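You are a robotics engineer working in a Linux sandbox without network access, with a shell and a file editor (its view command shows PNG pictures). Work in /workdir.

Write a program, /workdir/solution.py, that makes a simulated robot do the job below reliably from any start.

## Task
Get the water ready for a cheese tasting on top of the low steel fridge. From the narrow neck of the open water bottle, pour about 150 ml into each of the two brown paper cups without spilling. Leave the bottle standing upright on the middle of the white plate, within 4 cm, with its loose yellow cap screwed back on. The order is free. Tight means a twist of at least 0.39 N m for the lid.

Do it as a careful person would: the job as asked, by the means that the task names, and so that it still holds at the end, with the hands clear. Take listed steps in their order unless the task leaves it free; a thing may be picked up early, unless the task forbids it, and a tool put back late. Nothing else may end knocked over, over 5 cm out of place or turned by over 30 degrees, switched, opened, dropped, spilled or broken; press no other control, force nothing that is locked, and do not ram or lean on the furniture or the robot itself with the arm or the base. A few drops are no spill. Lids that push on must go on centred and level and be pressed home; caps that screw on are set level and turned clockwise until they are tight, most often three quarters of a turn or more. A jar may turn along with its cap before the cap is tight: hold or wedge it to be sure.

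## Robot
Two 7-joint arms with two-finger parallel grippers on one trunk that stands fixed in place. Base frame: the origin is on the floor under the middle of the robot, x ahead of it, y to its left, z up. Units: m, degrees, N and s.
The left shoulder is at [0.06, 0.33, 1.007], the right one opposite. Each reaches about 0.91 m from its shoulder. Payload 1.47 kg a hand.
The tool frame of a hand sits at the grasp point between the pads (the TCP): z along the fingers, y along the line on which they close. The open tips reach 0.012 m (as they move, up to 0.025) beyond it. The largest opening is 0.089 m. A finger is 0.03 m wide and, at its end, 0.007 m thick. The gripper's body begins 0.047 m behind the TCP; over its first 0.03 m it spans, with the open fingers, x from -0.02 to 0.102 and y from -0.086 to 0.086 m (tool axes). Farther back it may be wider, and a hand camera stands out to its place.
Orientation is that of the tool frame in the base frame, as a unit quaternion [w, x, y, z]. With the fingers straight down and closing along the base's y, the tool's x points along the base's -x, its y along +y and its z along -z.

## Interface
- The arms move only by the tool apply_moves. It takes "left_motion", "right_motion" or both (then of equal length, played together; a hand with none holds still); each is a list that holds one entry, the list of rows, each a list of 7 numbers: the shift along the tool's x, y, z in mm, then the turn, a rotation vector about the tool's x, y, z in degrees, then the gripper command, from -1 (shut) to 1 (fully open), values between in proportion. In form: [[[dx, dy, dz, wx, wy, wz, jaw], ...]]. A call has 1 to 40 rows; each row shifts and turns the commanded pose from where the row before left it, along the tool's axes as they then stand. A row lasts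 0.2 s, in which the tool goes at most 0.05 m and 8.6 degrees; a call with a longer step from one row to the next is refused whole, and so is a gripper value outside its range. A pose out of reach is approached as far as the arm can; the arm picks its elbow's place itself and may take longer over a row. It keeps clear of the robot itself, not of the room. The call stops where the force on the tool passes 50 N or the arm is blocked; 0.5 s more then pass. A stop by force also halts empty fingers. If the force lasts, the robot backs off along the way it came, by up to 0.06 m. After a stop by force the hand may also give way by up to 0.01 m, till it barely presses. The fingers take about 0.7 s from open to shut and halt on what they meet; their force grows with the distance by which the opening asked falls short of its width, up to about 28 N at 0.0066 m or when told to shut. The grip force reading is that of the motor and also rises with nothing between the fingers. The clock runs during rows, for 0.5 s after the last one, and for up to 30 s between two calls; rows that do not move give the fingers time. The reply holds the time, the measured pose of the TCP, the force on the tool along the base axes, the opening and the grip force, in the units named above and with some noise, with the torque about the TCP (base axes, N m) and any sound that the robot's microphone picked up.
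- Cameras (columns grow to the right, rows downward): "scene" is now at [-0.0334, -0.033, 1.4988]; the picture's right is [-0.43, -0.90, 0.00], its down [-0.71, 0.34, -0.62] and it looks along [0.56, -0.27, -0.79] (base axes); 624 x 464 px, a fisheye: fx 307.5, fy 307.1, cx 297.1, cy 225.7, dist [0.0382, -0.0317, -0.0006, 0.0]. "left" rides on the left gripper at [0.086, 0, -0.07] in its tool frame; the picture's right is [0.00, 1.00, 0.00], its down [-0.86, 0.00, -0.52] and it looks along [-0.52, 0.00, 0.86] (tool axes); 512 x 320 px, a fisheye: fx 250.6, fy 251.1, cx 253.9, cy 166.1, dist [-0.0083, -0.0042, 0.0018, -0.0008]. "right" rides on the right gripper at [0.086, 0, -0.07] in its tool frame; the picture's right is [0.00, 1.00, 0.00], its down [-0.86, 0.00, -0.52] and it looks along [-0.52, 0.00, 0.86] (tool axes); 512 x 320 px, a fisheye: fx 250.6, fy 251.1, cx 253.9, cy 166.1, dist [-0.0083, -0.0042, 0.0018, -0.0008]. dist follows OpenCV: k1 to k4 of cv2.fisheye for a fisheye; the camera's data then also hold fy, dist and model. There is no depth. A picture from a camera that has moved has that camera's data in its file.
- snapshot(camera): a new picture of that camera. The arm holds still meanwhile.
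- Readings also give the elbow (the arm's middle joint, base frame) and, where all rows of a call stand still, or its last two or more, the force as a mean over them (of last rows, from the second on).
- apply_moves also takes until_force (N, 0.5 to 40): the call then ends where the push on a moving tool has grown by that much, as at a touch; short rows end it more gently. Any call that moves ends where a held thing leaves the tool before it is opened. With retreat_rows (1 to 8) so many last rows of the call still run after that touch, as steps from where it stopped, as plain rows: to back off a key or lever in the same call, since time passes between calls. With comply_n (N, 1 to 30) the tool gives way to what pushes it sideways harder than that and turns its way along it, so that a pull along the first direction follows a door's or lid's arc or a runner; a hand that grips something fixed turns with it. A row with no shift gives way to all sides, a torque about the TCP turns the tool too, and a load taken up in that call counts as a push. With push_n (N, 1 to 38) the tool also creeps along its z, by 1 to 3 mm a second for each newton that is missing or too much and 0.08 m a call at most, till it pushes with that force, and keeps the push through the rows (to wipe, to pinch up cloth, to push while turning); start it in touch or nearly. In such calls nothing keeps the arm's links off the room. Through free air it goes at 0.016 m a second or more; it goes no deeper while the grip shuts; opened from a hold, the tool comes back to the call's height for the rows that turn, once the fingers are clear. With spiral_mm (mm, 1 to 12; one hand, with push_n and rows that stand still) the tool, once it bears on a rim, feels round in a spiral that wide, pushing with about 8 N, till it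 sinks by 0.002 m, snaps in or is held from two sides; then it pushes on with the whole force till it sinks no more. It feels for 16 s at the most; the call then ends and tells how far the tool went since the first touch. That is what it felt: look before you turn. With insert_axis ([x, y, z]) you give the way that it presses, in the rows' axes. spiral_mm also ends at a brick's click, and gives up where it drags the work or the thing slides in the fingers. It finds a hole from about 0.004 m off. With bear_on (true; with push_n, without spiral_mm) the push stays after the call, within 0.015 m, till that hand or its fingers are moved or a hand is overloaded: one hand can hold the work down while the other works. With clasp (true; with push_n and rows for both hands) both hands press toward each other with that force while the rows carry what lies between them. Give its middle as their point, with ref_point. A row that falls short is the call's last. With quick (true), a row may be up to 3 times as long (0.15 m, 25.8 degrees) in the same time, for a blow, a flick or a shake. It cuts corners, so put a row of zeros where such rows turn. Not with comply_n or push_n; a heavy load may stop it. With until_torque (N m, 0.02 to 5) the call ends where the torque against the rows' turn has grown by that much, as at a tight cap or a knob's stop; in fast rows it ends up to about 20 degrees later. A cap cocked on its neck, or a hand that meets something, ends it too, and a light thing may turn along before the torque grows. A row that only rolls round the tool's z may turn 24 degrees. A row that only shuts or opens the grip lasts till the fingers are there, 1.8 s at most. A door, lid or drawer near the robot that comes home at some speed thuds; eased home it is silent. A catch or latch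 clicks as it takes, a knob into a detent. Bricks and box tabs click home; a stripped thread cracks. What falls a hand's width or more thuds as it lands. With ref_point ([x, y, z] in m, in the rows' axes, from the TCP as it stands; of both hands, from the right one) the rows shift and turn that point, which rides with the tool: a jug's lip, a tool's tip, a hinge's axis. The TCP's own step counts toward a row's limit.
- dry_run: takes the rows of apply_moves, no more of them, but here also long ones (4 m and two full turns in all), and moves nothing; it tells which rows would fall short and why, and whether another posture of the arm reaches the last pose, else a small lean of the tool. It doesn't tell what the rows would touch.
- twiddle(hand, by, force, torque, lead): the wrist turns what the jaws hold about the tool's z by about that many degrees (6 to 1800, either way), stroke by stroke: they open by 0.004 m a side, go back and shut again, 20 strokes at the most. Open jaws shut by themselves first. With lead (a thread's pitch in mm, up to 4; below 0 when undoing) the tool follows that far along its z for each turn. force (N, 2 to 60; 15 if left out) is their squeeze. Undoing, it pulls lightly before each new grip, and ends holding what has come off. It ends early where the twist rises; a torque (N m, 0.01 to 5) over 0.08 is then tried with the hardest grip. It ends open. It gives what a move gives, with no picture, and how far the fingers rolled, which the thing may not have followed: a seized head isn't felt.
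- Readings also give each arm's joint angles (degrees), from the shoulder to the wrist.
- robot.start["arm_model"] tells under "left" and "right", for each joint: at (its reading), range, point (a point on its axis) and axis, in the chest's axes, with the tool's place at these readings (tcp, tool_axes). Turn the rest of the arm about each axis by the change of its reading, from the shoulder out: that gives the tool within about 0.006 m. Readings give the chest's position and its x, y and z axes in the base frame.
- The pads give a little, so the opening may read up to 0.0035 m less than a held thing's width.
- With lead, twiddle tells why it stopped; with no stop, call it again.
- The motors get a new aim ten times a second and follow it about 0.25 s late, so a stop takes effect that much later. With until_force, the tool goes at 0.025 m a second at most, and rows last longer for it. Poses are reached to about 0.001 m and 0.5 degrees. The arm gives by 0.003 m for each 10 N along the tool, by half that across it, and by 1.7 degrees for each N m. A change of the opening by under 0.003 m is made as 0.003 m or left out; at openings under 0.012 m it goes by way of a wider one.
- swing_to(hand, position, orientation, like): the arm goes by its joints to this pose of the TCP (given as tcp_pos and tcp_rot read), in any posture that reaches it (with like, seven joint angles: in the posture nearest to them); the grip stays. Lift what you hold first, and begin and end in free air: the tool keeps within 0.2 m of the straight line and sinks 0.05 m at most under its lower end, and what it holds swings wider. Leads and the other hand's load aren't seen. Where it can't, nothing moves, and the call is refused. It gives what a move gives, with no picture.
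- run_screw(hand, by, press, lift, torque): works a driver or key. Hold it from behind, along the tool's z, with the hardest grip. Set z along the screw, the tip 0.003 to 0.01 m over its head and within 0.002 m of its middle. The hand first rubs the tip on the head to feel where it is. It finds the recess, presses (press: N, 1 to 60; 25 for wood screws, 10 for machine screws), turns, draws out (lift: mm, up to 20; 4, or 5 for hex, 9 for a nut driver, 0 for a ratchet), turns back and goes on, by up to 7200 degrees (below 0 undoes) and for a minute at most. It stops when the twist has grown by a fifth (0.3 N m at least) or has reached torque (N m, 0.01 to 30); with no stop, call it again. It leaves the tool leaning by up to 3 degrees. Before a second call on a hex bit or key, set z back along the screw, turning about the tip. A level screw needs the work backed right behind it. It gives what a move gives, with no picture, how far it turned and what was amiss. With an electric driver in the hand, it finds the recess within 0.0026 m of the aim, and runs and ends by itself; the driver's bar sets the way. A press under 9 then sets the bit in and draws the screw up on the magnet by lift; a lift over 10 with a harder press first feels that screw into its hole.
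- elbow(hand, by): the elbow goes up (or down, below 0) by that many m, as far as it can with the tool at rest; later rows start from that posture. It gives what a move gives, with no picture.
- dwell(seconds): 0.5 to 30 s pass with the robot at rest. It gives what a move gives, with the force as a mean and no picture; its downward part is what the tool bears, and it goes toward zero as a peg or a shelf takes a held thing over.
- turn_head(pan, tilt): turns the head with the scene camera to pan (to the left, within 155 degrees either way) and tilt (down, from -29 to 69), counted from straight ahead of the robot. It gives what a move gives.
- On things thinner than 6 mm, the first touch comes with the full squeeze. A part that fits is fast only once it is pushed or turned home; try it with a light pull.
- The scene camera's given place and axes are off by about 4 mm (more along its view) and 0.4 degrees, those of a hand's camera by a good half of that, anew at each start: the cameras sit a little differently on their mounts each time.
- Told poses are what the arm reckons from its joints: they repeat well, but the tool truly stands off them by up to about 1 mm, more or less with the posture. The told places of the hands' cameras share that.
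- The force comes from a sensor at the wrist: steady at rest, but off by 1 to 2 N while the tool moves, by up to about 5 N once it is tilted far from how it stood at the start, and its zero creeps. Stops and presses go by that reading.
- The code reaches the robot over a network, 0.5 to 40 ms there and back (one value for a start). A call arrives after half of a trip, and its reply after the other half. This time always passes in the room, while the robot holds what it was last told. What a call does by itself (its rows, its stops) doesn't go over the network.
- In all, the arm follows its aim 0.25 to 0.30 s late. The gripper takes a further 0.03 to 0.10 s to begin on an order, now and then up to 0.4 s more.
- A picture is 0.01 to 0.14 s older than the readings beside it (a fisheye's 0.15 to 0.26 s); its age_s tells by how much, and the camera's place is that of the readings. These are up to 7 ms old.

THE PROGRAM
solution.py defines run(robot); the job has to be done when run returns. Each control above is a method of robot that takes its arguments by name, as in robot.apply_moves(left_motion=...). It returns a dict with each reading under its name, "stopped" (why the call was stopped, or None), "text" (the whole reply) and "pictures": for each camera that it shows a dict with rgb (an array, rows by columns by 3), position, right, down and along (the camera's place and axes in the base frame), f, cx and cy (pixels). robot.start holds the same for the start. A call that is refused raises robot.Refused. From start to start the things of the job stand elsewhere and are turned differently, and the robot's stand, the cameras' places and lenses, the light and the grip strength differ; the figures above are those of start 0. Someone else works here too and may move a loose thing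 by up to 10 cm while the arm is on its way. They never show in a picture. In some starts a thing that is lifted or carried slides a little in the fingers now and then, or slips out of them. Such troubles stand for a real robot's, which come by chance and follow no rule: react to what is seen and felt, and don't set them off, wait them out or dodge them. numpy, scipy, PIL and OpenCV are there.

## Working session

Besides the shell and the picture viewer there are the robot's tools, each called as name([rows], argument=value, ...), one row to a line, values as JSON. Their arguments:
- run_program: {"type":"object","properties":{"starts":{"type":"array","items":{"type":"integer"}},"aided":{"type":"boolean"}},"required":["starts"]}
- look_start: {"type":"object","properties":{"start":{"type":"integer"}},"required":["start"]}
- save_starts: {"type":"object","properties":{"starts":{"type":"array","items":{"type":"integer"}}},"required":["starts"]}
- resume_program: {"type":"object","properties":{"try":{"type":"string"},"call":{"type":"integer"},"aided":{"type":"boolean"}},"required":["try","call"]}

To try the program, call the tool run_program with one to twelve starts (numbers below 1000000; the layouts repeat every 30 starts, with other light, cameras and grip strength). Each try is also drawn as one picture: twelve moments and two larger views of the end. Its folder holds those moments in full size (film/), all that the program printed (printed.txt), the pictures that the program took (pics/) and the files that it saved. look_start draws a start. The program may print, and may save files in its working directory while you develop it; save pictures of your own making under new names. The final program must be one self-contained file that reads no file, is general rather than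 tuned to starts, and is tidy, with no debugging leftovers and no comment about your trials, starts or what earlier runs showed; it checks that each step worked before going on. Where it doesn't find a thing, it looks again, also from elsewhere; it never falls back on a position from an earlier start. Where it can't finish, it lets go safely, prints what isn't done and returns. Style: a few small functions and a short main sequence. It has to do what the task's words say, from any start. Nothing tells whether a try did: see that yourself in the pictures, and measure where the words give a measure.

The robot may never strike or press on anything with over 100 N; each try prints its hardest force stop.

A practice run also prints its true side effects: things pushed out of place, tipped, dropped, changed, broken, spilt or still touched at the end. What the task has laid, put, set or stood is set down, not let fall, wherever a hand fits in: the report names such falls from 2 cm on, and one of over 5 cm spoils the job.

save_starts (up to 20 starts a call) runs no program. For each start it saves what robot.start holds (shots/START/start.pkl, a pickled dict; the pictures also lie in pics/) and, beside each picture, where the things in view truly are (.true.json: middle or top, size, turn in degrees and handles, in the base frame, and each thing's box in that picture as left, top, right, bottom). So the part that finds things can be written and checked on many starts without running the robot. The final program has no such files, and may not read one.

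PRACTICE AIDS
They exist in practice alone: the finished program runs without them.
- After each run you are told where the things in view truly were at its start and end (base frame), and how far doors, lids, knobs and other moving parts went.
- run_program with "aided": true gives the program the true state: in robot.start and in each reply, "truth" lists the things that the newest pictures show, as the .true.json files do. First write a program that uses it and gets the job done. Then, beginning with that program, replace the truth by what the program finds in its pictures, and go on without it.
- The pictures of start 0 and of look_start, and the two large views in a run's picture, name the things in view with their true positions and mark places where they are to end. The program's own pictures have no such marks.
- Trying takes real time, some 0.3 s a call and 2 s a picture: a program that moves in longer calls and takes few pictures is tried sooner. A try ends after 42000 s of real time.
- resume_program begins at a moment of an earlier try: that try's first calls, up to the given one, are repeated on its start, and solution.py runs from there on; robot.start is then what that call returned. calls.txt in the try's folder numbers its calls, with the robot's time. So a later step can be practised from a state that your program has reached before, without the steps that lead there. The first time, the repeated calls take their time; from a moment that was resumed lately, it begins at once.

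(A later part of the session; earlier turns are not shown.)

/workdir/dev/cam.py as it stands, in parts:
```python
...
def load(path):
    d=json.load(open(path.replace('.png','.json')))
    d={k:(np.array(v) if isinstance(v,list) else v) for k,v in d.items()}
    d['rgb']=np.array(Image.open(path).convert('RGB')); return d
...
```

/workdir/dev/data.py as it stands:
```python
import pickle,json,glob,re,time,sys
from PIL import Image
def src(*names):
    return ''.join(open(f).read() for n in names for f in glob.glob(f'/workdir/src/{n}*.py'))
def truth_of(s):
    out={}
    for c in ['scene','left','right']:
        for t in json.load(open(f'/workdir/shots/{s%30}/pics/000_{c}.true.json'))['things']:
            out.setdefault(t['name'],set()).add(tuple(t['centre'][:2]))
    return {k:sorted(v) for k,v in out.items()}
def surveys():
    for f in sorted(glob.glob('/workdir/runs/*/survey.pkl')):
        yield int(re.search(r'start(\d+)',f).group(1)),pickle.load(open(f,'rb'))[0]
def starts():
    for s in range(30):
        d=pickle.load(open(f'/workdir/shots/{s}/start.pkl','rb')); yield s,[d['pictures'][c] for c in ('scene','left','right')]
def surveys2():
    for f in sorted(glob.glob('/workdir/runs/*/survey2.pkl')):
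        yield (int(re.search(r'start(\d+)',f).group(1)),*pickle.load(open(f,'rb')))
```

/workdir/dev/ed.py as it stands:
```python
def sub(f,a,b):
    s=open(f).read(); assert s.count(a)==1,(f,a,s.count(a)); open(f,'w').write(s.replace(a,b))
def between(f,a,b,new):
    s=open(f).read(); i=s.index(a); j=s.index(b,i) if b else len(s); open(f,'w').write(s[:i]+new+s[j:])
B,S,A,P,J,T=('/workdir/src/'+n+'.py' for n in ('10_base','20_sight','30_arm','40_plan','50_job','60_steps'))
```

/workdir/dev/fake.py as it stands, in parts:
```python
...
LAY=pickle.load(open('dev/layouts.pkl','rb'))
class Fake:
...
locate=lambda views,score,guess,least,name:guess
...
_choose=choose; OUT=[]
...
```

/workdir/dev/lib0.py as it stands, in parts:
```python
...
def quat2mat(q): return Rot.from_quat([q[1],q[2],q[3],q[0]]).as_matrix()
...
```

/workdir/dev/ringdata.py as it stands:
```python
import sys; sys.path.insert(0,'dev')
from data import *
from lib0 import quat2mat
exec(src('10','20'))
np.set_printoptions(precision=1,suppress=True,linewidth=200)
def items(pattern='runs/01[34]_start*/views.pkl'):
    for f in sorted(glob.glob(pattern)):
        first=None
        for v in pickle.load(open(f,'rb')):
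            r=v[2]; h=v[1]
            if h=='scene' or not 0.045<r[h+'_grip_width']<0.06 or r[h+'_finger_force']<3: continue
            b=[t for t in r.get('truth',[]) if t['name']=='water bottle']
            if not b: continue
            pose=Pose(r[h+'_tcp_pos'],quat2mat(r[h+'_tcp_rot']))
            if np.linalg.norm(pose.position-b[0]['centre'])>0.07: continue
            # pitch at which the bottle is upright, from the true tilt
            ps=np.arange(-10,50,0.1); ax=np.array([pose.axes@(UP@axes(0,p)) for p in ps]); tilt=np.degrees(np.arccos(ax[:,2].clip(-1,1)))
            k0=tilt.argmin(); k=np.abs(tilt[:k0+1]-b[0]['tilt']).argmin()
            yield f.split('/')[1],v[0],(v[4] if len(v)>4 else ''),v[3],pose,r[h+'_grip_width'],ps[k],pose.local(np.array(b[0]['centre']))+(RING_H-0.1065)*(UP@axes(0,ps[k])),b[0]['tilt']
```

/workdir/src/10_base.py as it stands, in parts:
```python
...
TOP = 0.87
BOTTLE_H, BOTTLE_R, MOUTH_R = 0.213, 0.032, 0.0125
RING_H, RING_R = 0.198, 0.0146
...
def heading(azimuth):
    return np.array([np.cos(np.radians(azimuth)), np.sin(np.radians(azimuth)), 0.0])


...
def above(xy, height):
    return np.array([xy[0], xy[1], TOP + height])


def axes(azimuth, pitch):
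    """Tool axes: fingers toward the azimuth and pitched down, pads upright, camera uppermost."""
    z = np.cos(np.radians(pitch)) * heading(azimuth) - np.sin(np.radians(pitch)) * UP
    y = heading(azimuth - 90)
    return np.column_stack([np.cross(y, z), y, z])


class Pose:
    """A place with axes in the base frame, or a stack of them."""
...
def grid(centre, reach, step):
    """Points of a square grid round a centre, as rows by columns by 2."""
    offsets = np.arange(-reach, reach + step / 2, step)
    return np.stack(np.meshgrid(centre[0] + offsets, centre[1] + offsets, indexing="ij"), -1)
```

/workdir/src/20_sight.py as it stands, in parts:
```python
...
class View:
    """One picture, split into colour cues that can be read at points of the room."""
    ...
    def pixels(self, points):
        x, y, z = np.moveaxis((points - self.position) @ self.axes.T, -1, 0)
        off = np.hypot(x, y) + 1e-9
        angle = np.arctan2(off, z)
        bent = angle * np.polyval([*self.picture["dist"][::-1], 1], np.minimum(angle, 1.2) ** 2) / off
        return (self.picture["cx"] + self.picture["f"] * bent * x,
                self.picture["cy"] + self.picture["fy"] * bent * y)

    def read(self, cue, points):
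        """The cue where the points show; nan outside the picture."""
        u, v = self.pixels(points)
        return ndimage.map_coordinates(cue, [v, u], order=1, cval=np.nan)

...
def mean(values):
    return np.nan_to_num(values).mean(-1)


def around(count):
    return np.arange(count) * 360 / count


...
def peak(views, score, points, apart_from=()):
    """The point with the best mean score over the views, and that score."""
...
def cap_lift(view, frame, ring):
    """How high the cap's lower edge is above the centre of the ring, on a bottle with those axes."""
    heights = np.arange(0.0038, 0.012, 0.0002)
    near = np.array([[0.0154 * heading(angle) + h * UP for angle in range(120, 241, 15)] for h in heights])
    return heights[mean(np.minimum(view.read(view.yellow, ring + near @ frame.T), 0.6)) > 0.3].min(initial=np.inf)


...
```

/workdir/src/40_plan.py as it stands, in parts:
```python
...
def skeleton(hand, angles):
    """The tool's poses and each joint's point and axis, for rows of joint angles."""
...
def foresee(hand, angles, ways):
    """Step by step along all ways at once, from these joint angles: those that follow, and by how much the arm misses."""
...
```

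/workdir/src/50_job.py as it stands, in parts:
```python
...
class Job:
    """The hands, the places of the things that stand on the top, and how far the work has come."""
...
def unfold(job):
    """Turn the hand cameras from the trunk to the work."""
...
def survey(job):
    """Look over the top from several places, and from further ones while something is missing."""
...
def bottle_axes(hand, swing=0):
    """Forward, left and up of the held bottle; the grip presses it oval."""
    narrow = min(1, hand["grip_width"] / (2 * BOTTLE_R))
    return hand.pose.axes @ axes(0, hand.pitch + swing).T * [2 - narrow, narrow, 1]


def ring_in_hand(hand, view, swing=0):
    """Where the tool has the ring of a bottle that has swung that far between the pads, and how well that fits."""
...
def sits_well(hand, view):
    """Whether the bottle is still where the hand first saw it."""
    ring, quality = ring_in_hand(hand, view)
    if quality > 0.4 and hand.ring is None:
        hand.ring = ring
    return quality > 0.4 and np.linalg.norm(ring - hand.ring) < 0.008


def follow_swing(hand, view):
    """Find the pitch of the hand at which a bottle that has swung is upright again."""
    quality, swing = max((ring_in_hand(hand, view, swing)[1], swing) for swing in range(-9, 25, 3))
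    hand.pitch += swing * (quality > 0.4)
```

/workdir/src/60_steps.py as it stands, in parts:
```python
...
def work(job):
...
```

```bash
cd /workdir && cat > /tmp/v1.py <<'EOF'
import sys; sys.path.insert(0,'dev')
from data import *
from lib0 import quat2mat
from ringdata import items
exec(src('10','20','30','40','50'))
np.set_printoptions(precision=1,suppress=True,linewidth=200)
class H:
    def __init__(s,pose,w,pitch): s.pose=pose; s.w=w; s.pitch=pitch
    def __getitem__(s,k): return s.w
for run,n,who,pic,pose,w,p,true,tilt in items('runs/014_start*/views.pkl'):
    v=View(pic); h=H(pose,w,p)
    t=time.time(); ring,q=ring_in_hand(h,v); t=time.time()-t
    fr=axes(0,p).T
    extra=''
    if who=='cap_height':
        extra=round(1000*cap_lift(v,bottle_axes(h),pose.position+pose.axes@LAST),1)
    else: LAST=ring
    print(run,n,who,'pitch %.1f tilt %s'%(p,tilt),'err',(ring-true)@fr*1000,'q %.2f'%q,extra,'%.2fs'%t)
EOF
python3 /tmp/v1.py
```

```text
014_start11 27 take_bottle pitch 24.1 tilt 0 err [-1.4 -2.1  7. ] q 0.70  0.10s
014_start11 33 fill_cup pitch 24.9 tilt 35 err [-0.6 -1.5  9.3] q 0.66  0.07s
014_start11 35 pour pitch 25.1 tilt 55 err [-0.8 -0.8  9.6] q 0.65  0.06s
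014_start11 39 fill_cup pitch 40.3 tilt 29 err [ 2.1 -1.4  1.1] q 0.12  0.06s
014_start11 50 fill_cup pitch 41.0 tilt 29 err [ 2.1 -0.7  1.1] q 0.12  0.06s
014_start11 61 fill_cup pitch 38.7 tilt 29 err [ 0.7 -0.8 -1.1] q 0.12  0.06s
014_start11 72 fill_cup pitch 39.2 tilt 29 err [ 4.8 -0.7  0.4] q 0.12  0.06s
014_start11 83 fill_cup pitch 46.5 tilt 28 err [17.7 -0.2  9.7] q 0.13  0.06s
014_start11 94 fill_cup pitch 46.9 tilt 25 err [22.5  6.1  8.8] q 0.26  0.06s
014_start11 105 fill_cup pitch 46.9 tilt 24 err [24.   8.2 11.2] q 0.21  0.06s
014_start2 27 take_bottle pitch 9.3 tilt 1 err [ 1.4 -1.4  0.7] q 0.69  0.09s
014_start2 41 fill_cup pitch 10.4 tilt 45 err [ 3.7 -0.8  0.5] q 0.69  0.07s
014_start2 43 pour pitch 9.7 tilt 71 err [ 2.2 -1.4  0.3] q 0.71  0.06s
014_start2 47 fill_cup pitch 10.7 tilt 45 err [ 3.5 -1.1  0.8] q 0.69  0.07s
014_start2 49 pour pitch 9.9 tilt 77 err [ 2.8 -1.4  0.6] q 0.72  0.06s
014_start2 52 fill_cup pitch 9.5 tilt 46 err [ 2.  -0.8  0.5] q 0.70  0.06s
014_start2 56 fill_cup pitch 10.4 tilt 45 err [ 4.3 -0.9  1.7] q 0.71  0.06s
014_start2 58 pour pitch 10.6 tilt 78 err [ 3.3 -0.7  1.7] q 0.71  0.07s
014_start2 62 fill_cup pitch 10.8 tilt 45 err [ 4.5 -1.1  1.2] q 0.71  0.06s
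014_start2 64 pour pitch 10.1 tilt 83 err [ 2.4 -1.4  1.6] q 0.72  0.07s
014_start2 67 fill_cup pitch 10.7 tilt 45 err [ 4.4 -1.   1.8] q 0.72  0.06s
014_start2 69 pour pitch 10.0 tilt 85 err [ 3.  -0.9  1.9] q 0.71  0.06s
014_start2 72 fill_cup pitch 10.5 tilt 45 err [ 3.7 -1.2  1.2] q 0.72  0.06s
014_start2 85 stand_bottle pitch 9.9 tilt 0 err [ 2.9 -0.3  1. ] q 0.71  0.07s
014_start2 87 stand_bottle pitch 9.9 tilt 0 err [ 2.2 -0.3  1.3] q 0.72  0.06s
014_start2 102 steady_bottle pitch -0.0 tilt 0 err [ 4.4 -1.   0.6] q 0.61  0.06s
014_start2 108 cap_height pitch -0.0 tilt 0 err [ 4.7 -1.2  0.6] q 0.57 7.2 0.07s
014_start2 109 cap_height pitch -0.0 tilt 0 err [ 4.7 -1.2  0.6] q 0.57 7.2 0.07s
014_start2 114 cap_height pitch -1.0 tilt 1 err [ 5.4 -0.4  0.5] q 0.55 4.2 0.06s
014_start2 147 stand_bottle pitch 9.9 tilt 0 err [-2.4  2.8  4.9] q 0.63  0.07s
014_start20 27 take_bottle pitch 9.9 tilt 0 err [ 1.  -2.6 -2.1] q 0.63  0.11s
014_start20 33 fill_cup pitch 8.9 tilt 46 err [-0.2 -2.6 -1.7] q 0.69  0.08s
014_start20 35 pour pitch 9.4 tilt 73 err [ 0.9 -2.7 -1.7] q 0.66  0.07s
014_start20 39 fill_cup pitch 9.4 tilt 46 err [-0.  -3.  -1.8] q 0.68  0.07s
014_start20 43 fill_cup pitch 9.0 tilt 46 err [-0.2 -3.1 -0.6] q 0.69  0.07s
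014_start20 45 pour pitch 9.8 tilt 78 err [ 1.  -3.1 -0.8] q 0.70  0.07s
014_start20 49 fill_cup pitch 9.4 tilt 46 err [-0.1 -2.4 -1. ] q 0.70  0.07s
014_start20 51 pour pitch 9.2 tilt 83 err [ 0.5 -2.6 -0.8] q 0.70  0.07s
014_start20 54 fill_cup pitch 9.1 tilt 46 err [-0.2 -2.9 -1. ] q 0.71  0.07s
014_start20 67 stand_bottle pitch 10.0 tilt 0 err [ 0.5 -2.6 -1.9] q 0.68  0.07s
014_start20 69 stand_bottle pitch 10.0 tilt 0 err [ 0.9 -2.8 -2.2] q 0.69  0.07s
014_start20 84 steady_bottle pitch -1.0 tilt 1 err [-0.5 -3.3 -2.2] q 0.52  0.07s
014_start20 90 cap_height pitch -1.0 tilt 1 err [-0.7 -2.6 -2.2] q 0.51 7.4 0.08s
014_start20 91 cap_height pitch -1.0 tilt 1 err [ 1.1 -2.8 -2.5] q 0.50 7.6 0.07s
014_start20 96 cap_height pitch -0.0 tilt 0 err [ 1.1 -2.6 -2.1] q 0.40 inf 0.07s
014_start22 27 take_bottle pitch 22.8 tilt 1 err [ 1.7  2.1 -0.1] q 0.65  0.07s
014_start22 33 fill_cup pitch 23.2 tilt 36 err [2.5 1.7 1.6] q 0.64  0.07s
014_start22 35 pour pitch 23.5 tilt 71 err [2.5 1.1 1.1] q 0.61  0.07s
014_start22 39 fill_cup pitch 25.6 tilt 35 err [4.7 2.  2.2] q 0.63  0.07s
014_start22 41 pour pitch 25.2 tilt 76 err [4.  2.1 1.9] q 0.56  0.07s
014_start22 45 fill_cup pitch 25.2 tilt 35 err [3.5 1.9 1.4] q 0.65  0.07s
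014_start22 49 fill_cup pitch 25.2 tilt 35 err [4.  1.4 1.6] q 0.68  0.07s
014_start22 51 pour pitch 24.5 tilt 79 err [2.8 1.3 1.8] q 0.57  0.07s
014_start22 55 fill_cup pitch 24.2 tilt 36 err [2.4 2.1 1.4] q 0.68  0.07s
014_start22 57 pour pitch 24.6 tilt 84 err [2.6 1.9 2.2] q 0.54  0.07s
014_start22 60 fill_cup pitch 25.2 tilt 35 err [4.  1.5 1.7] q 0.69  0.06s
014_start22 73 stand_bottle pitch 24.9 tilt 0 err [3.3 1.6 1.6] q 0.65  0.07s
014_start22 75 stand_bottle pitch 24.9 tilt 0 err [2.9 1.6 1.6] q 0.65  0.07s
014_start22 90 steady_bottle pitch -0.0 tilt 0 err [ 3.3  1.  -0.9] q 0.58  0.06s
014_start22 96 cap_height pitch -0.0 tilt 0 err [ 3.3  1.  -0.9] q 0.59 inf 0.06s
014_start22 98 cap_height pitch -1.7 tilt 2 err [ 1.7  2.1 -1.1] q 0.58 6.8 0.06s
014_start22 103 cap_height pitch -0.0 tilt 0 err [ 4.7  1.5 -1. ] q 0.57 4.4 0.06s
014_start23 27 take_bottle pitch 9.7 tilt 0 err [ 0.5  2.4 -1.7] q 0.67  0.08s
014_start23 33 fill_cup pitch 10.2 tilt 45 err [ 1.3  1.7 -0.4] q 0.67  0.07s
014_start23 35 pour pitch 10.0 tilt 71 err [1.6 1.8 0. ] q 0.66  0.07s
014_start23 39 fill_cup pitch 9.7 tilt 46 err [ 1.1  3.1 -1. ] q 0.67  0.07s
014_start23 41 pour pitch 10.0 tilt 76 err [ 0.9  2.3 -0.2] q 0.65  0.07s
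014_start23 44 fill_cup pitch 10.4 tilt 45 err [ 2.   2.3 -0.7] q 0.68  0.07s
014_start23 46 pour pitch 10.1 tilt 78 err [1.6 2.1 0.1] q 0.65  0.07s
014_start23 49 fill_cup pitch 9.5 tilt 46 err [ 0.6  2.3 -1.2] q 0.68  0.07s
014_start23 53 fill_cup pitch 10.4 tilt 45 err [ 1.7  2.1 -0.6] q 0.67  0.08s
014_start23 55 pour pitch 9.5 tilt 80 err [-0.   2.2 -0.2] q 0.68  0.07s
014_start23 59 fill_cup pitch 10.6 tilt 45 err [ 2.4  2.9 -0.3] q 0.68  0.07s
014_start23 61 pour pitch 9.5 tilt 84 err [ 0.8  2.9 -0.2] q 0.68  0.07s
014_start23 64 fill_cup pitch 10.5 tilt 45 err [1.4 2.4 0.2] q 0.67  0.07s
014_start23 77 stand_bottle pitch 9.6 tilt 0 err [ 0.9  2.3 -1.4] q 0.63  0.07s
014_start23 79 stand_bottle pitch 9.6 tilt 0 err [ 0.9  2.3 -1.4] q 0.63  0.07s
014_start23 94 steady_bottle pitch -1.4 tilt 1 err [ 2.7  3.5 -1.8] q 0.52  0.07s
014_start23 100 cap_height pitch -1.3 tilt 1 err [ 2.8  3.3 -2. ] q 0.54 7.2 0.07s
014_start23 101 cap_height pitch -1.3 tilt 1 err [ 2.8  3.3 -2. ] q 0.54 7.0 0.07s
014_start23 106 cap_height pitch -1.2 tilt 1 err [ 2.5  2.7 -1.9] q 0.50 4.2 0.07s
014_start7 27 take_bottle pitch 16.8 tilt 0 err [ 0.8 -3.7  2.2] q 0.73  0.08s
014_start7 33 fill_cup pitch 15.8 tilt 41 err [-0.3 -3.8  2.6] q 0.73  0.08s
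014_start7 35 pour pitch 16.5 tilt 69 err [ 0.4 -3.3  3.7] q 0.70  0.07s
014_start7 39 fill_cup pitch 22.0 tilt 37 err [ 1.2 -3.   5.1] q 0.68  0.07s
014_start7 41 pour pitch 21.4 tilt 75 err [ 0.8 -3.   4.4] q 0.66  0.07s
014_start7 45 fill_cup pitch 22.0 tilt 37 err [ 1.5 -3.1  3.2] q 0.72  0.07s
014_start7 47 pour pitch 21.3 tilt 78 err [ 1.3 -3.   3.1] q 0.62  0.07s
014_start7 50 fill_cup pitch 21.9 tilt 37 err [ 2.2 -2.9  3.8] q 0.71  0.07s
014_start7 54 fill_cup pitch 21.9 tilt 37 err [ 1.7 -3.3  3.2] q 0.70  0.08s
014_start7 56 pour pitch 21.3 tilt 79 err [ 1.3 -3.4  3.1] q 0.62  0.07s
014_start7 60 fill_cup pitch 22.3 tilt 37 err [ 1.7 -2.6  3.1] q 0.70  0.07s
014_start7 62 pour pitch 21.0 tilt 84 err [-0.4 -3.1  4. ] q 0.55  0.07s
014_start7 65 fill_cup pitch 22.1 tilt 37 err [ 2.1 -3.1  3.7] q 0.69  0.07s
014_start7 78 stand_bottle pitch 22.4 tilt 0 err [-0.3 -2.5  3.6] q 0.64  0.07s
014_start7 80 stand_bottle pitch 22.4 tilt 0 err [-0.3 -2.5  3.3] q 0.64  0.07s
014_start7 95 steady_bottle pitch -0.0 tilt 0 err [ 0.7 -2.2  0.9] q 0.57  0.07s
014_start7 101 cap_height pitch -0.0 tilt 0 err [ 1.6 -2.9  0.8] q 0.56 7.0 0.07s
014_start7 102 cap_height pitch -0.0 tilt 0 err [ 1.6 -2.6  0.8] q 0.57 7.0 0.07s
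014_start7 107 cap_height pitch 0.1 tilt 0 err [ 0.8 -2.6  1.2] q 0.56 4.4 0.06s
```

```bash
cd /workdir && cat > /tmp/v2.py <<'EOF'
import sys; sys.path.insert(0,'dev')
from data import *
from lib0 import quat2mat
exec(src('10','20','30','40','50'))
np.set_printoptions(precision=1,suppress=True,linewidth=200)
class H:
    def __init__(s,pose,w,pitch): s.pose=pose; s.w=w; s.pitch=pitch
    def __getitem__(s,k): return s.w
for f in sorted(glob.glob('runs/014_start*/views.pkl')):
    for v in pickle.load(open(f,'rb')):
        if v[4]!='seat_cap': continue
        r=v[2]; T={t['name']:t for t in r['truth']}
        b=np.array(T['water bottle']['centre']); lid=np.array(T['lid']['centre'])
        foot=b[2]-0.1065-TOP
        h=H(Pose(r['right_tcp_pos'],quat2mat(r['right_tcp_rot'])),r['right_grip_width'],0)
        view=View(v[3])
        out=[]
        for fr in (bottle_axes(h),np.eye(3)):
            sc=partial(neck_score,foot=foot,frame=fr)
            xy=locate([view],sc,b[:2],0.1,'neck'); out+= [(xy-b[:2])*1000, round(float(sc(view,xy)),2)]
        sc=partial(outline_score,foot=foot+BOTTLE_H+0.045)
        c=locate([view],sc,lid[:2],0.1,'cap')
        print(f.split('/')[1],v[0],'w',r['right_grip_width'],'tilt',T['water bottle']['tilt'],*out,'cap',(c-lid[:2])*1000,round(float(sc(view,c)),2))
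EOF
python3 /tmp/v2.py; cat dev/data.py dev/tik.py; cat /tmp/t21.py
```

```text
014_start2 105 w 0.0568 tilt 0 [0.7 2. ] 0.6 [0.3 1.7] 0.73 cap [-1.3  1.7] 0.8
014_start20 87 w 0.0543 tilt 1 [ 7.6 -0.7] 0.32 [ 6.3 -2. ] 0.38 cap [ 5.7 -1.7] 0.73
014_start22 93 w 0.0544 tilt 0 [0.  1.3] 0.41 [0.7 1. ] 0.58 cap [-0.3  1.7] 0.82
014_start23 97 w 0.0556 tilt 1 [-5.   1.6] 0.16 [-5.6  2.3] 0.2 cap [-2.   0.3] 0.81
014_start7 98 w 0.0544 tilt 0 [3. 0.] 0.28 [4.  0.7] 0.58 cap [2.3 0. ] 0.64
import pickle,json,glob,re,time,sys
from PIL import Image
def src(*names):
    return ''.join(open(f).read() for n in names for f in glob.glob(f'/workdir/src/{n}*.py'))
def truth_of(s):
    out={}
    for c in ['scene','left','right']:
        for t in json.load(open(f'/workdir/shots/{s%30}/pics/000_{c}.true.json'))['things']:
            out.setdefault(t['name'],set()).add(tuple(t['centre'][:2]))
    return {k:sorted(v) for k,v in out.items()}
def surveys():
    for f in sorted(glob.glob('/workdir/runs/*/survey.pkl')):
        yield int(re.search(r'start(\d+)',f).group(1)),pickle.load(open(f,'rb'))[0]
def starts():
    for s in range(30):
        d=pickle.load(open(f'/workdir/shots/{s}/start.pkl','rb')); yield s,[d['pictures'][c] for c in ('scene','left','right')]
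def surveys2():
    for f in sorted(glob.glob('/workdir/runs/*/survey2.pkl')):
        yield (int(re.search(r'start(\d+)',f).group(1)),*pickle.load(open(f,'rb')))
import sys; sys.path.insert(0,'dev')
from data import *
from lib0 import Arm,quat2mat
exec(src('10'))
np.set_printoptions(precision=0,suppress=True,linewidth=200)
def P(r,h): return Pose(r[h+'_tcp_pos'],quat2mat(r[h+'_tcp_rot']))
def follow(A,q,poses,W=np.ones(7),k0=0,lam=1e-4,wo=0.25):
    p,R,_,_=A.fk(q); cur=Pose(p,R); mid=A.lim.mean(1); half=(A.lim[:,1]-A.lim[:,0])/2
    for g in poses:
        m,d=cur.gap(g); n=int(max(m/0.01,d/2))+1
        for k in range(1,n+1):
            t=cur.toward(g,k/n)
            for it in range(3):
                pp,RR,Pt,Ax=A.fk(q); e=np.r_[t.position-pp,wo*turn_between(RR,t.axes)]
                J=np.vstack([np.cross(Ax,pp-Pt).T,wo*Ax.T])*W
                Ji=J.T@np.linalg.inv(J@J.T+lam*np.eye(6))
                q=q+W*(Ji@e+(np.eye(7)-Ji@J)@(-k0*(q-mid)/half))
                q=np.clip(q,A.lim[:,0],A.lim[:,1])
        cur=g
    return q
if __name__=='__main__':
  for s in (4,0,7,23):
    V=pickle.load(open(f'runs/013_start{s}/views.pkl','rb')); A=Arm(pickle.load(open(f'shots/{s}/start.pkl','rb')),'right')
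    for i in (3,4,6,7):
        a,b=V[i][2],V[i+1][2]
        print(s,i,np.array(a['right_joint angles']),'->',np.array(b['right_joint angles']),[np.degrees(follow(A,np.radians(a['right_joint angles']),[P(b,'right')],k0=k))-b['right_joint angles'] for k in (0,0.003)])
import sys; sys.path.insert(0,'dev')
import fake; from fake import *
n,order=int(sys.argv[1]),int(sys.argv[2])
fake.L=L=LAY[n]; fake.ORDER=order; fake.OUT=[]; fake.TT=[]; F=Fake(n); job=Job(F); unfold(job); survey(job)
print(job.places,job.front)
fetch_bottle(job); hand=job.right
def table(name):
    print(name,job.places[name],np.round(hand['joint angles']),job.in_bottle)
    cup=job.places[name]; tilts = tilt_for(job.in_bottle) - 8, tilt_for(job.in_bottle), tilt_for(job.in_bottle - SERVING - HEAD) + 5
    AZ=[a for a,_ in azimuths(hand,cup,80,8)]; print('    ',' '.join('%7d'%a for a in AZ))
    for side in (-85,-70,-55,-40,-25,0,25,40,55,70,85):
        W=[]
        for a in AZ:
            pe=peering_pose(hand,cup,a,side); W.append([side_pose(pe.position,GRASP_H+CLEAR_H,a,hand.pitch),pe,*(pouring_pose(hand,cup,a,side,t) for t in tilts)])
        g,s=rate(job,hand,hand['joint angles'],W,job.pillars(name),0.064,bottle_balls(hand))
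        print('%4d'%side,' '.join('%4d/%2d'%(a*1000,b) if b>0 else '      .' for a,b in zip(g,s)))
for name in CUPS:
    table(name)
    try: fill_cup(job,name)
    except (Trouble,SystemExit) as e: print('ERR',e,np.round(hand['joint angles']),hand.pose.position); break
print(fake.OUT)
```

```bash
cd /workdir && cat > /tmp/v3.py <<'EOF'
exec(open('/tmp/v2.py').read().split('for f in sorted')[0])
from PIL import Image, ImageDraw
ims=[]
for f in sorted(glob.glob('runs/014_start*/views.pkl')):
    for v in pickle.load(open(f,'rb')):
        if v[4]!='seat_cap': continue
        r=v[2]; T={t['name']:t for t in r['truth']}
        b=np.array(T['water bottle']['centre']); foot=b[2]-0.1065-TOP
        h=H(Pose(r['right_tcp_pos'],quat2mat(r['right_tcp_rot'])),r['right_grip_width'],0)
        view=View(v[3])
        u0,v0=view.pixels(above(b,foot+RING_H)); u0,v0=int(u0),int(v0); S=4
        for k,fr in enumerate((bottle_axes(h),np.eye(3))):
            im=Image.fromarray(v[3]['rgb']).crop((u0-50,v0-50,u0+50,v0+50)).resize((100*S,100*S),Image.BICUBIC); d=ImageDraw.Draw(im)
            sc=partial(neck_score,foot=foot,frame=fr); xy=locate([view],sc,b[:2],0.1,'neck')
            pts=above(xy,foot+RING_H+0.001)+RING_R*np.array([heading(a) for a in around(18)])@fr.T
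            for a,c in zip(*view.pixels(pts)):
                x,y=(a-u0+50.5)*S,(c-v0+50.5)*S; d.ellipse((x-1.5,y-1.5,x+1.5,y+1.5),fill=(255,0,0))
            d.text((3,3),f.split('/')[1]+(' oval' if k==0 else ' round'),fill=(255,0,0)); ims.append(im)
W=Image.new('RGB',(400*5,800))
for i,im in enumerate(ims): W.paste(im,(i//2*400,i%2*400))
W.save('view/a.png')
EOF
python3 /tmp/v3.py
```

```text
(no output)
```

View /workdir/view/a.png

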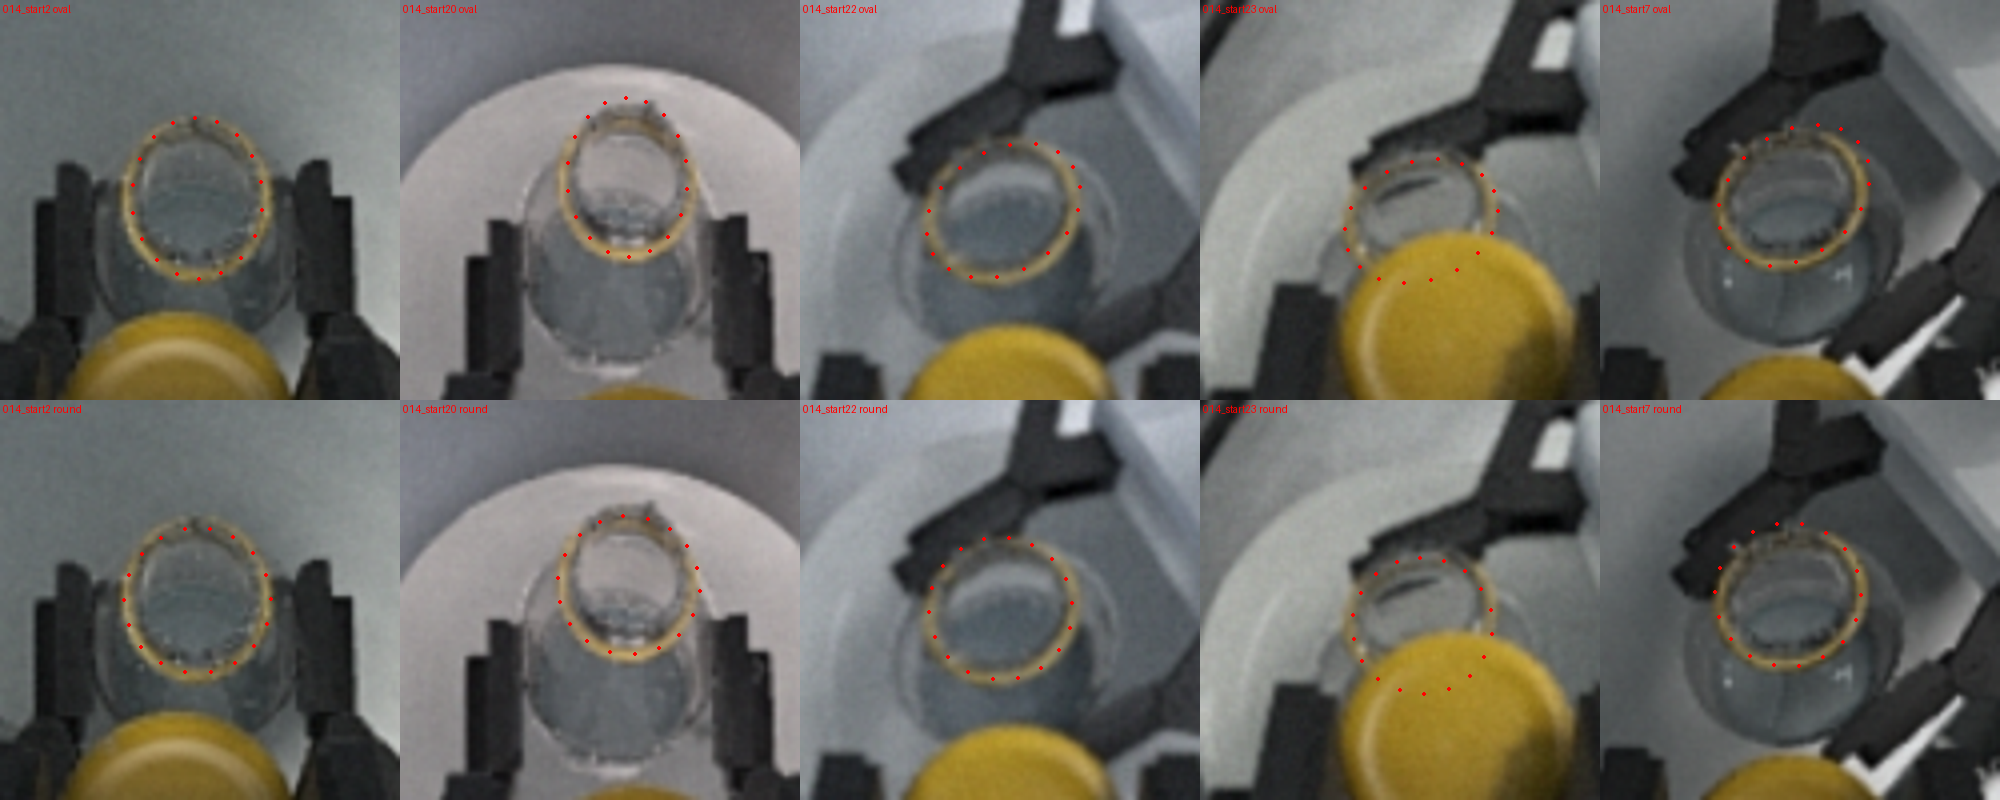

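```bash
cd /workdir && cat > /tmp/v4.py <<'EOF'
exec(open('/tmp/v2.py').read().split('for f in sorted')[0])
from ringdata import items
np.set_printoptions(precision=2,suppress=True,linewidth=200)
for f in sorted(glob.glob('runs/014_start*/views.pkl')):
    for v in pickle.load(open(f,'rb')):
        if v[4]!='seat_cap': continue
        r=v[2]; T={t['name']:t for t in r['truth']}
        b=np.array(T['water bottle']['centre']); foot=b[2]-0.1065-TOP
        pose=Pose(r['right_tcp_pos'],quat2mat(r['right_tcp_rot'])); view=View(v[3]); res=[]
        c=locate([view],partial(neck_score,foot=foot,frame=np.eye(3)),b[:2],0.1,'neck')
        for a in np.arange(0.94,1.18,0.02):
            for n in np.arange(0.84,1.08,0.02):
                fr=pose.axes@axes(0,0).T*[a,n,1]
                xy,q=peak([view],partial(neck_score,foot=foot,frame=fr),grid(c,0.002,0.0004)); res.append((q,a,n))
        print(f.split('/')[1],'w/2R %.3f'%(r['right_grip_width']/0.064),np.array(sorted(res)[::-1][:3]).ravel())
I=list(items('runs/014_start*/views.pkl'))
I=[i for i in I if not(i[0]=='014_start11' and i[1]>36) and i[2]!='pour']
for c in (0,0.002,0.0035,0.005,0.007,0.01):
    Q=[];E=[];L=[]
    for run,n,who,pic,pose,w,p,true,tilt in I:
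        v=View(pic); h=H(pose,w+c,p); ring,q=ring_in_hand(h,v); Q.append(q); E.append((ring-true)@axes(0,p).T*1000)
        if who=='cap_height': L.append(round(1000*float(cap_lift(v,bottle_axes(h),pose.position+pose.axes@LAST)),1))
        else: LAST=ring
    Q=np.array(Q); st=np.array([i[2] in('steady_bottle','cap_height') for i in I])
    print(c,Q[~st].mean().round(3),Q[~st].min().round(2),Q[st].mean().round(3),np.sort(Q[st])[:2],np.mean(E,0),np.std(E,0),L)
EOF
python3 /tmp/v4.py
```

```text
014_start2 w/2R 0.888 [0.8  1.02 0.96 0.8  1.04 0.96 0.79 1.04 0.94]
014_start20 w/2R 0.848 [0.63 0.94 0.92 0.63 0.96 0.92 0.63 0.96 0.9 ]
014_start22 w/2R 0.850 [0.69 1.04 0.9  0.69 1.04 0.92 0.69 1.02 0.92]
014_start23 w/2R 0.869 [0.31 1.04 0.84 0.31 1.06 0.84 0.3  1.04 0.86]
014_start7 w/2R 0.850 [0.77 1.   0.88 0.77 1.   0.86 0.76 1.   0.9 ]
0 0.681 0.63 0.545 [0.4 0.5] [ 1.87 -0.42  0.62] [1.69 2.29 2.28] [7.2, 7.2, 4.2, 7.4, 7.6, inf, inf, 6.8, 4.4, 7.2, 7.0, 4.2, 7.0, 7.0, 4.4]
0.002 0.687 0.62 0.525 [0.4  0.49] [ 3.14 -0.43 -0.25] [1.85 2.34 2.07] [7.4, 7.4, 4.4, 8.0, 8.0, inf, inf, 7.2, 4.6, 7.2, 7.2, 4.4, 7.6, 7.4, 4.6]
0.0035 0.678 0.6 0.508 [0.39 0.48] [ 4.08 -0.44 -0.92] [1.88 2.37 1.91] [7.6, 7.6, 4.4, 8.0, 8.0, inf, inf, 7.4, 4.8, 7.4, 7.4, 4.4, 7.4, 7.4, 4.6]
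0.005 0.653 0.56 0.48 [0.38 0.45] [ 5.07 -0.43 -1.56] [2.12 2.43 1.98] [7.8, 7.8, 4.6, 8.0, 8.0, inf, inf, 7.6, 4.8, 7.6, 7.6, 4.4, 7.8, 7.6, 4.8]
0.007 0.61 0.51 0.438 [0.36 0.4 ] [ 6.29 -0.46 -2.46] [2.57 2.51 2.02] [8.2, 8.2, 4.8, 7.4, 7.6, inf, inf, 7.8, 5.0, 7.6, 7.6, 4.6, 8.0, 8.0, 4.8]
0.01 0.577 0.44 0.397 [0.31 0.38] [ 6.8  -0.46 -3.02] [3.16 2.69 2.36] [8.2, 8.2, 4.8, 7.8, 8.0, inf, inf, 8.2, 5.2, 7.8, 7.8, 4.6, 8.4, 8.2, 5.0]
```

```bash
cd /workdir && python3 - <<'EOF'
import sys; sys.path.insert(0,'dev')
from ed import *
sub(J,'''    narrow = min(1, hand["grip_width"] / (2 * BOTTLE_R))
    return hand.pose.axes @ axes(0, hand.pitch + swing).T * [2 - narrow, narrow, 1]''','''    narrow = min(1, (hand["grip_width"] + 0.003) / (2 * BOTTLE_R))
    return hand.pose.axes @ axes(0, hand.pitch + swing).T * [narrow ** -0.6, narrow, 1]''')
EOF
python3 /tmp/v2.py; sed -i 's/for c in (0,0.002,0.0035,0.005,0.007,0.01)/for c in (0,)/' /tmp/v4.py; python3 /tmp/v4.py | tail -1
```

```text
014_start2 105 w 0.0568 tilt 0 [0.3 1.7] 0.78 [0.3 1.7] 0.73 cap [-1.3  1.7] 0.8
014_start20 87 w 0.0543 tilt 1 [ 6.7 -1.3] 0.44 [ 6.3 -2. ] 0.38 cap [ 5.7 -1.7] 0.73
014_start22 93 w 0.0544 tilt 0 [0.3 1.6] 0.66 [0.7 1. ] 0.58 cap [-0.3  1.7] 0.82
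014_start23 97 w 0.0556 tilt 1 [-5.3  1.7] 0.27 [-5.6  2.3] 0.2 cap [-2.   0.3] 0.81
014_start7 98 w 0.0544 tilt 0 [3.3 0.7] 0.63 [4.  0.7] 0.58 cap [2.3 0. ] 0.64
0 0.681 0.6 0.513 [0.39 0.48] [ 3.52 -0.44 -0.8 ] [1.83 2.36 1.95] [7.4, 7.4, 4.2, 8.0, 8.0, inf, inf, 7.4, 4.8, 7.4, 7.4, 4.4, 7.4, 7.4, 4.6]
```

```bash
cd /workdir && python3 - <<'EOF'
import sys; sys.path.insert(0,'dev')
from ed import *
s=open(J).read().replace('quality > 0.4 and','quality > 0.33 and').replace('(quality > 0.4)','(quality > 0.33)'); open(J,'w').write(s)
EOF
cat > /tmp/t22.py <<'EOF'
import sys; sys.path.insert(0,'dev')
import fake; from fake import *
n,order=int(sys.argv[1]),int(sys.argv[2])
def sig(hand,angles):
    tool,points,spins=skeleton(hand,angles)
    e=np.dstack([np.cross(spins, tool.position[:, None] - points), 0.25 * spins])
    return np.linalg.svd(e,compute_uv=False)[:,-1]
def ch(job,hand,options,pillars,opening,load=()):
    way,label=fake._choose(job,hand,options,pillars,opening,load)
    Q=np.array([a[0] for a,m in foresee(hand,hand['joint angles'],[way])]); s=sig(hand,Q)
    print(sys._getframe(1).f_code.co_name,hand.side,label,'sig per seg',(1000*s.reshape(-1,16).min(1)).round().astype(int),'start',np.round(hand['joint angles']).astype(int),'end',Q[-1].round().astype(int))
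    return way,label
fake.choose=ch
fake.L=L=LAY[n]; fake.ORDER=order; fake.OUT=[]; fake.TT=[]; F=Fake(n); job=Job(F); unfold(job); survey(job)
try: work(job)
except Trouble as e: print(e, np.round(job.right['joint angles']))
EOF
python3 /tmp/t22.py 21 1 & python3 /tmp/t22.py 2 0 > /tmp/o2; wait; cat /tmp/o2; python3 /tmp/t22.py 7 0 & python3 /tmp/t22.py 0 0 > /tmp/o2; wait; cat /tmp/o2
```

```text
reach_bottle right 10 sig per seg [75 11 59 63 61] start [ -9 -49  -6 106  20  84 -30] end [ 58  62 -40  78  20 -26  20]
plan_pour right (np.float64(30.030286714362525), -85) sig per seg [42 23 33 98 96 25 34 98 96 26 24 35] start [ 27 -40 -22 126  28  15 -42] end [ 30 -41 -24 126  23  15 -39]
there is no free way for the right arm [ 164.   35. -175.  121.   69.   35.  -69.]
reach_bottle left 10 sig per seg [ 96  98 114 112 112] start [ 17 -52 -12 107   1  81 -14] end [104 -77 -89 150   3  -8 -83]
stand_bottle left (array([0.572, 0.407]), 0.0065) sig per seg [44 42] start [ 35 -42 -28 127  12  14 -31] end [-110  -31  116  152   35  -53   16]
reach_bottle right 17 sig per seg [91 30 54 49 41] start [-11 -49  -5 106  21  85 -31] end [-111  -72  148   44   21   -3   12]
the right arm did not get to its place [-175. -116.  175.   -3.  175.  -95.   81.]
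reach_bottle right 17 sig per seg [91 30 34 44 51] start [ -9 -49  -6 106  19  84 -30] end [  36   35  -15   85  141   18 -136]
plan_pour right (np.float64(42.215838052081885), -85) sig per seg [22 13 56 86 92 65 55 86 92 64 12 14] start [  6 -34  -9 119  40  31 -48] end [ -1 -33  -5 118  46  34 -51]
plan_pour right (np.float64(42.634066284391146), -85) sig per seg [52 58 93 92 90 90 90 89 87 87 51 54] start [  5 -34  -9 119  40  31 -48] end [  8 -34 -11 119  38  30 -47]
plan_cap left (array([0.664, 0.072]), 52) sig per seg [92 63 46 45] start [ 23 -54 -13 107  -4  81 -10] end [ 24  22  -1 118   2   2  -2]
stand_bottle right (array([0.535, 0.416]), 0.0065) sig per seg [32 38] start [  6 -34 -10 119  40  31 -48] end [-106  -69  147   52   16   -7   17]
reach_bottle right 0 sig per seg [85 32 60 62 55] start [  6 -51  -9 107   9  82 -21] end [  61   60  -10   51  143   29 -137]
seat_cap left None sig per seg [ 77 102] start [ 21 -14 -23  79   9  78 -22] end [  4 -27 -12 132 -11  37   8]
reach_bottle right 17 sig per seg [91 11 10 29 29] start [ -9 -49  -6 106  19  84 -30] end [ 12  61  40  61  47 -24 -76]
plan_pour right (np.float64(-10.600620567147967), -70) sig per seg [53 57 32 55 63 48 30 54 62 45 62 57] start [ 14 -35 -15 120  32  28 -43] end [ 21 -37 -19 121  24  26 -37]
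plan_pour right (np.float64(28.656414470202208), -85) sig per seg [33 24 49 95 98 56 48 95 98 55 25 33] start [ 22 -37 -20 121  23  26 -36] end [ 19 -36 -18 120  26  27 -38]
plan_cap left (array([0.706, 0.018]), 52) sig per seg [76 77 67 61] start [ -2 -50  -8 107  15  83 -26] end [  8  34  18 100 -33  11  24]
stand_bottle right (array([0.528, 0.202]), 0.0065) sig per seg [25 47] start [ 23 -37 -20 121  22  26 -36] end [-96 -37 142 115  10 -35  16]
reach_bottle right 0 sig per seg [ 77  28  76  99 105] start [ -3 -50  -7 107  15  83 -26] end [ 87  54 -51 113   5 -60  36]
seat_cap left None sig per seg [83 99] start [-18 -13   6  79  20  81 -29] end [-16 -30  26 131  24  39 -17]
```

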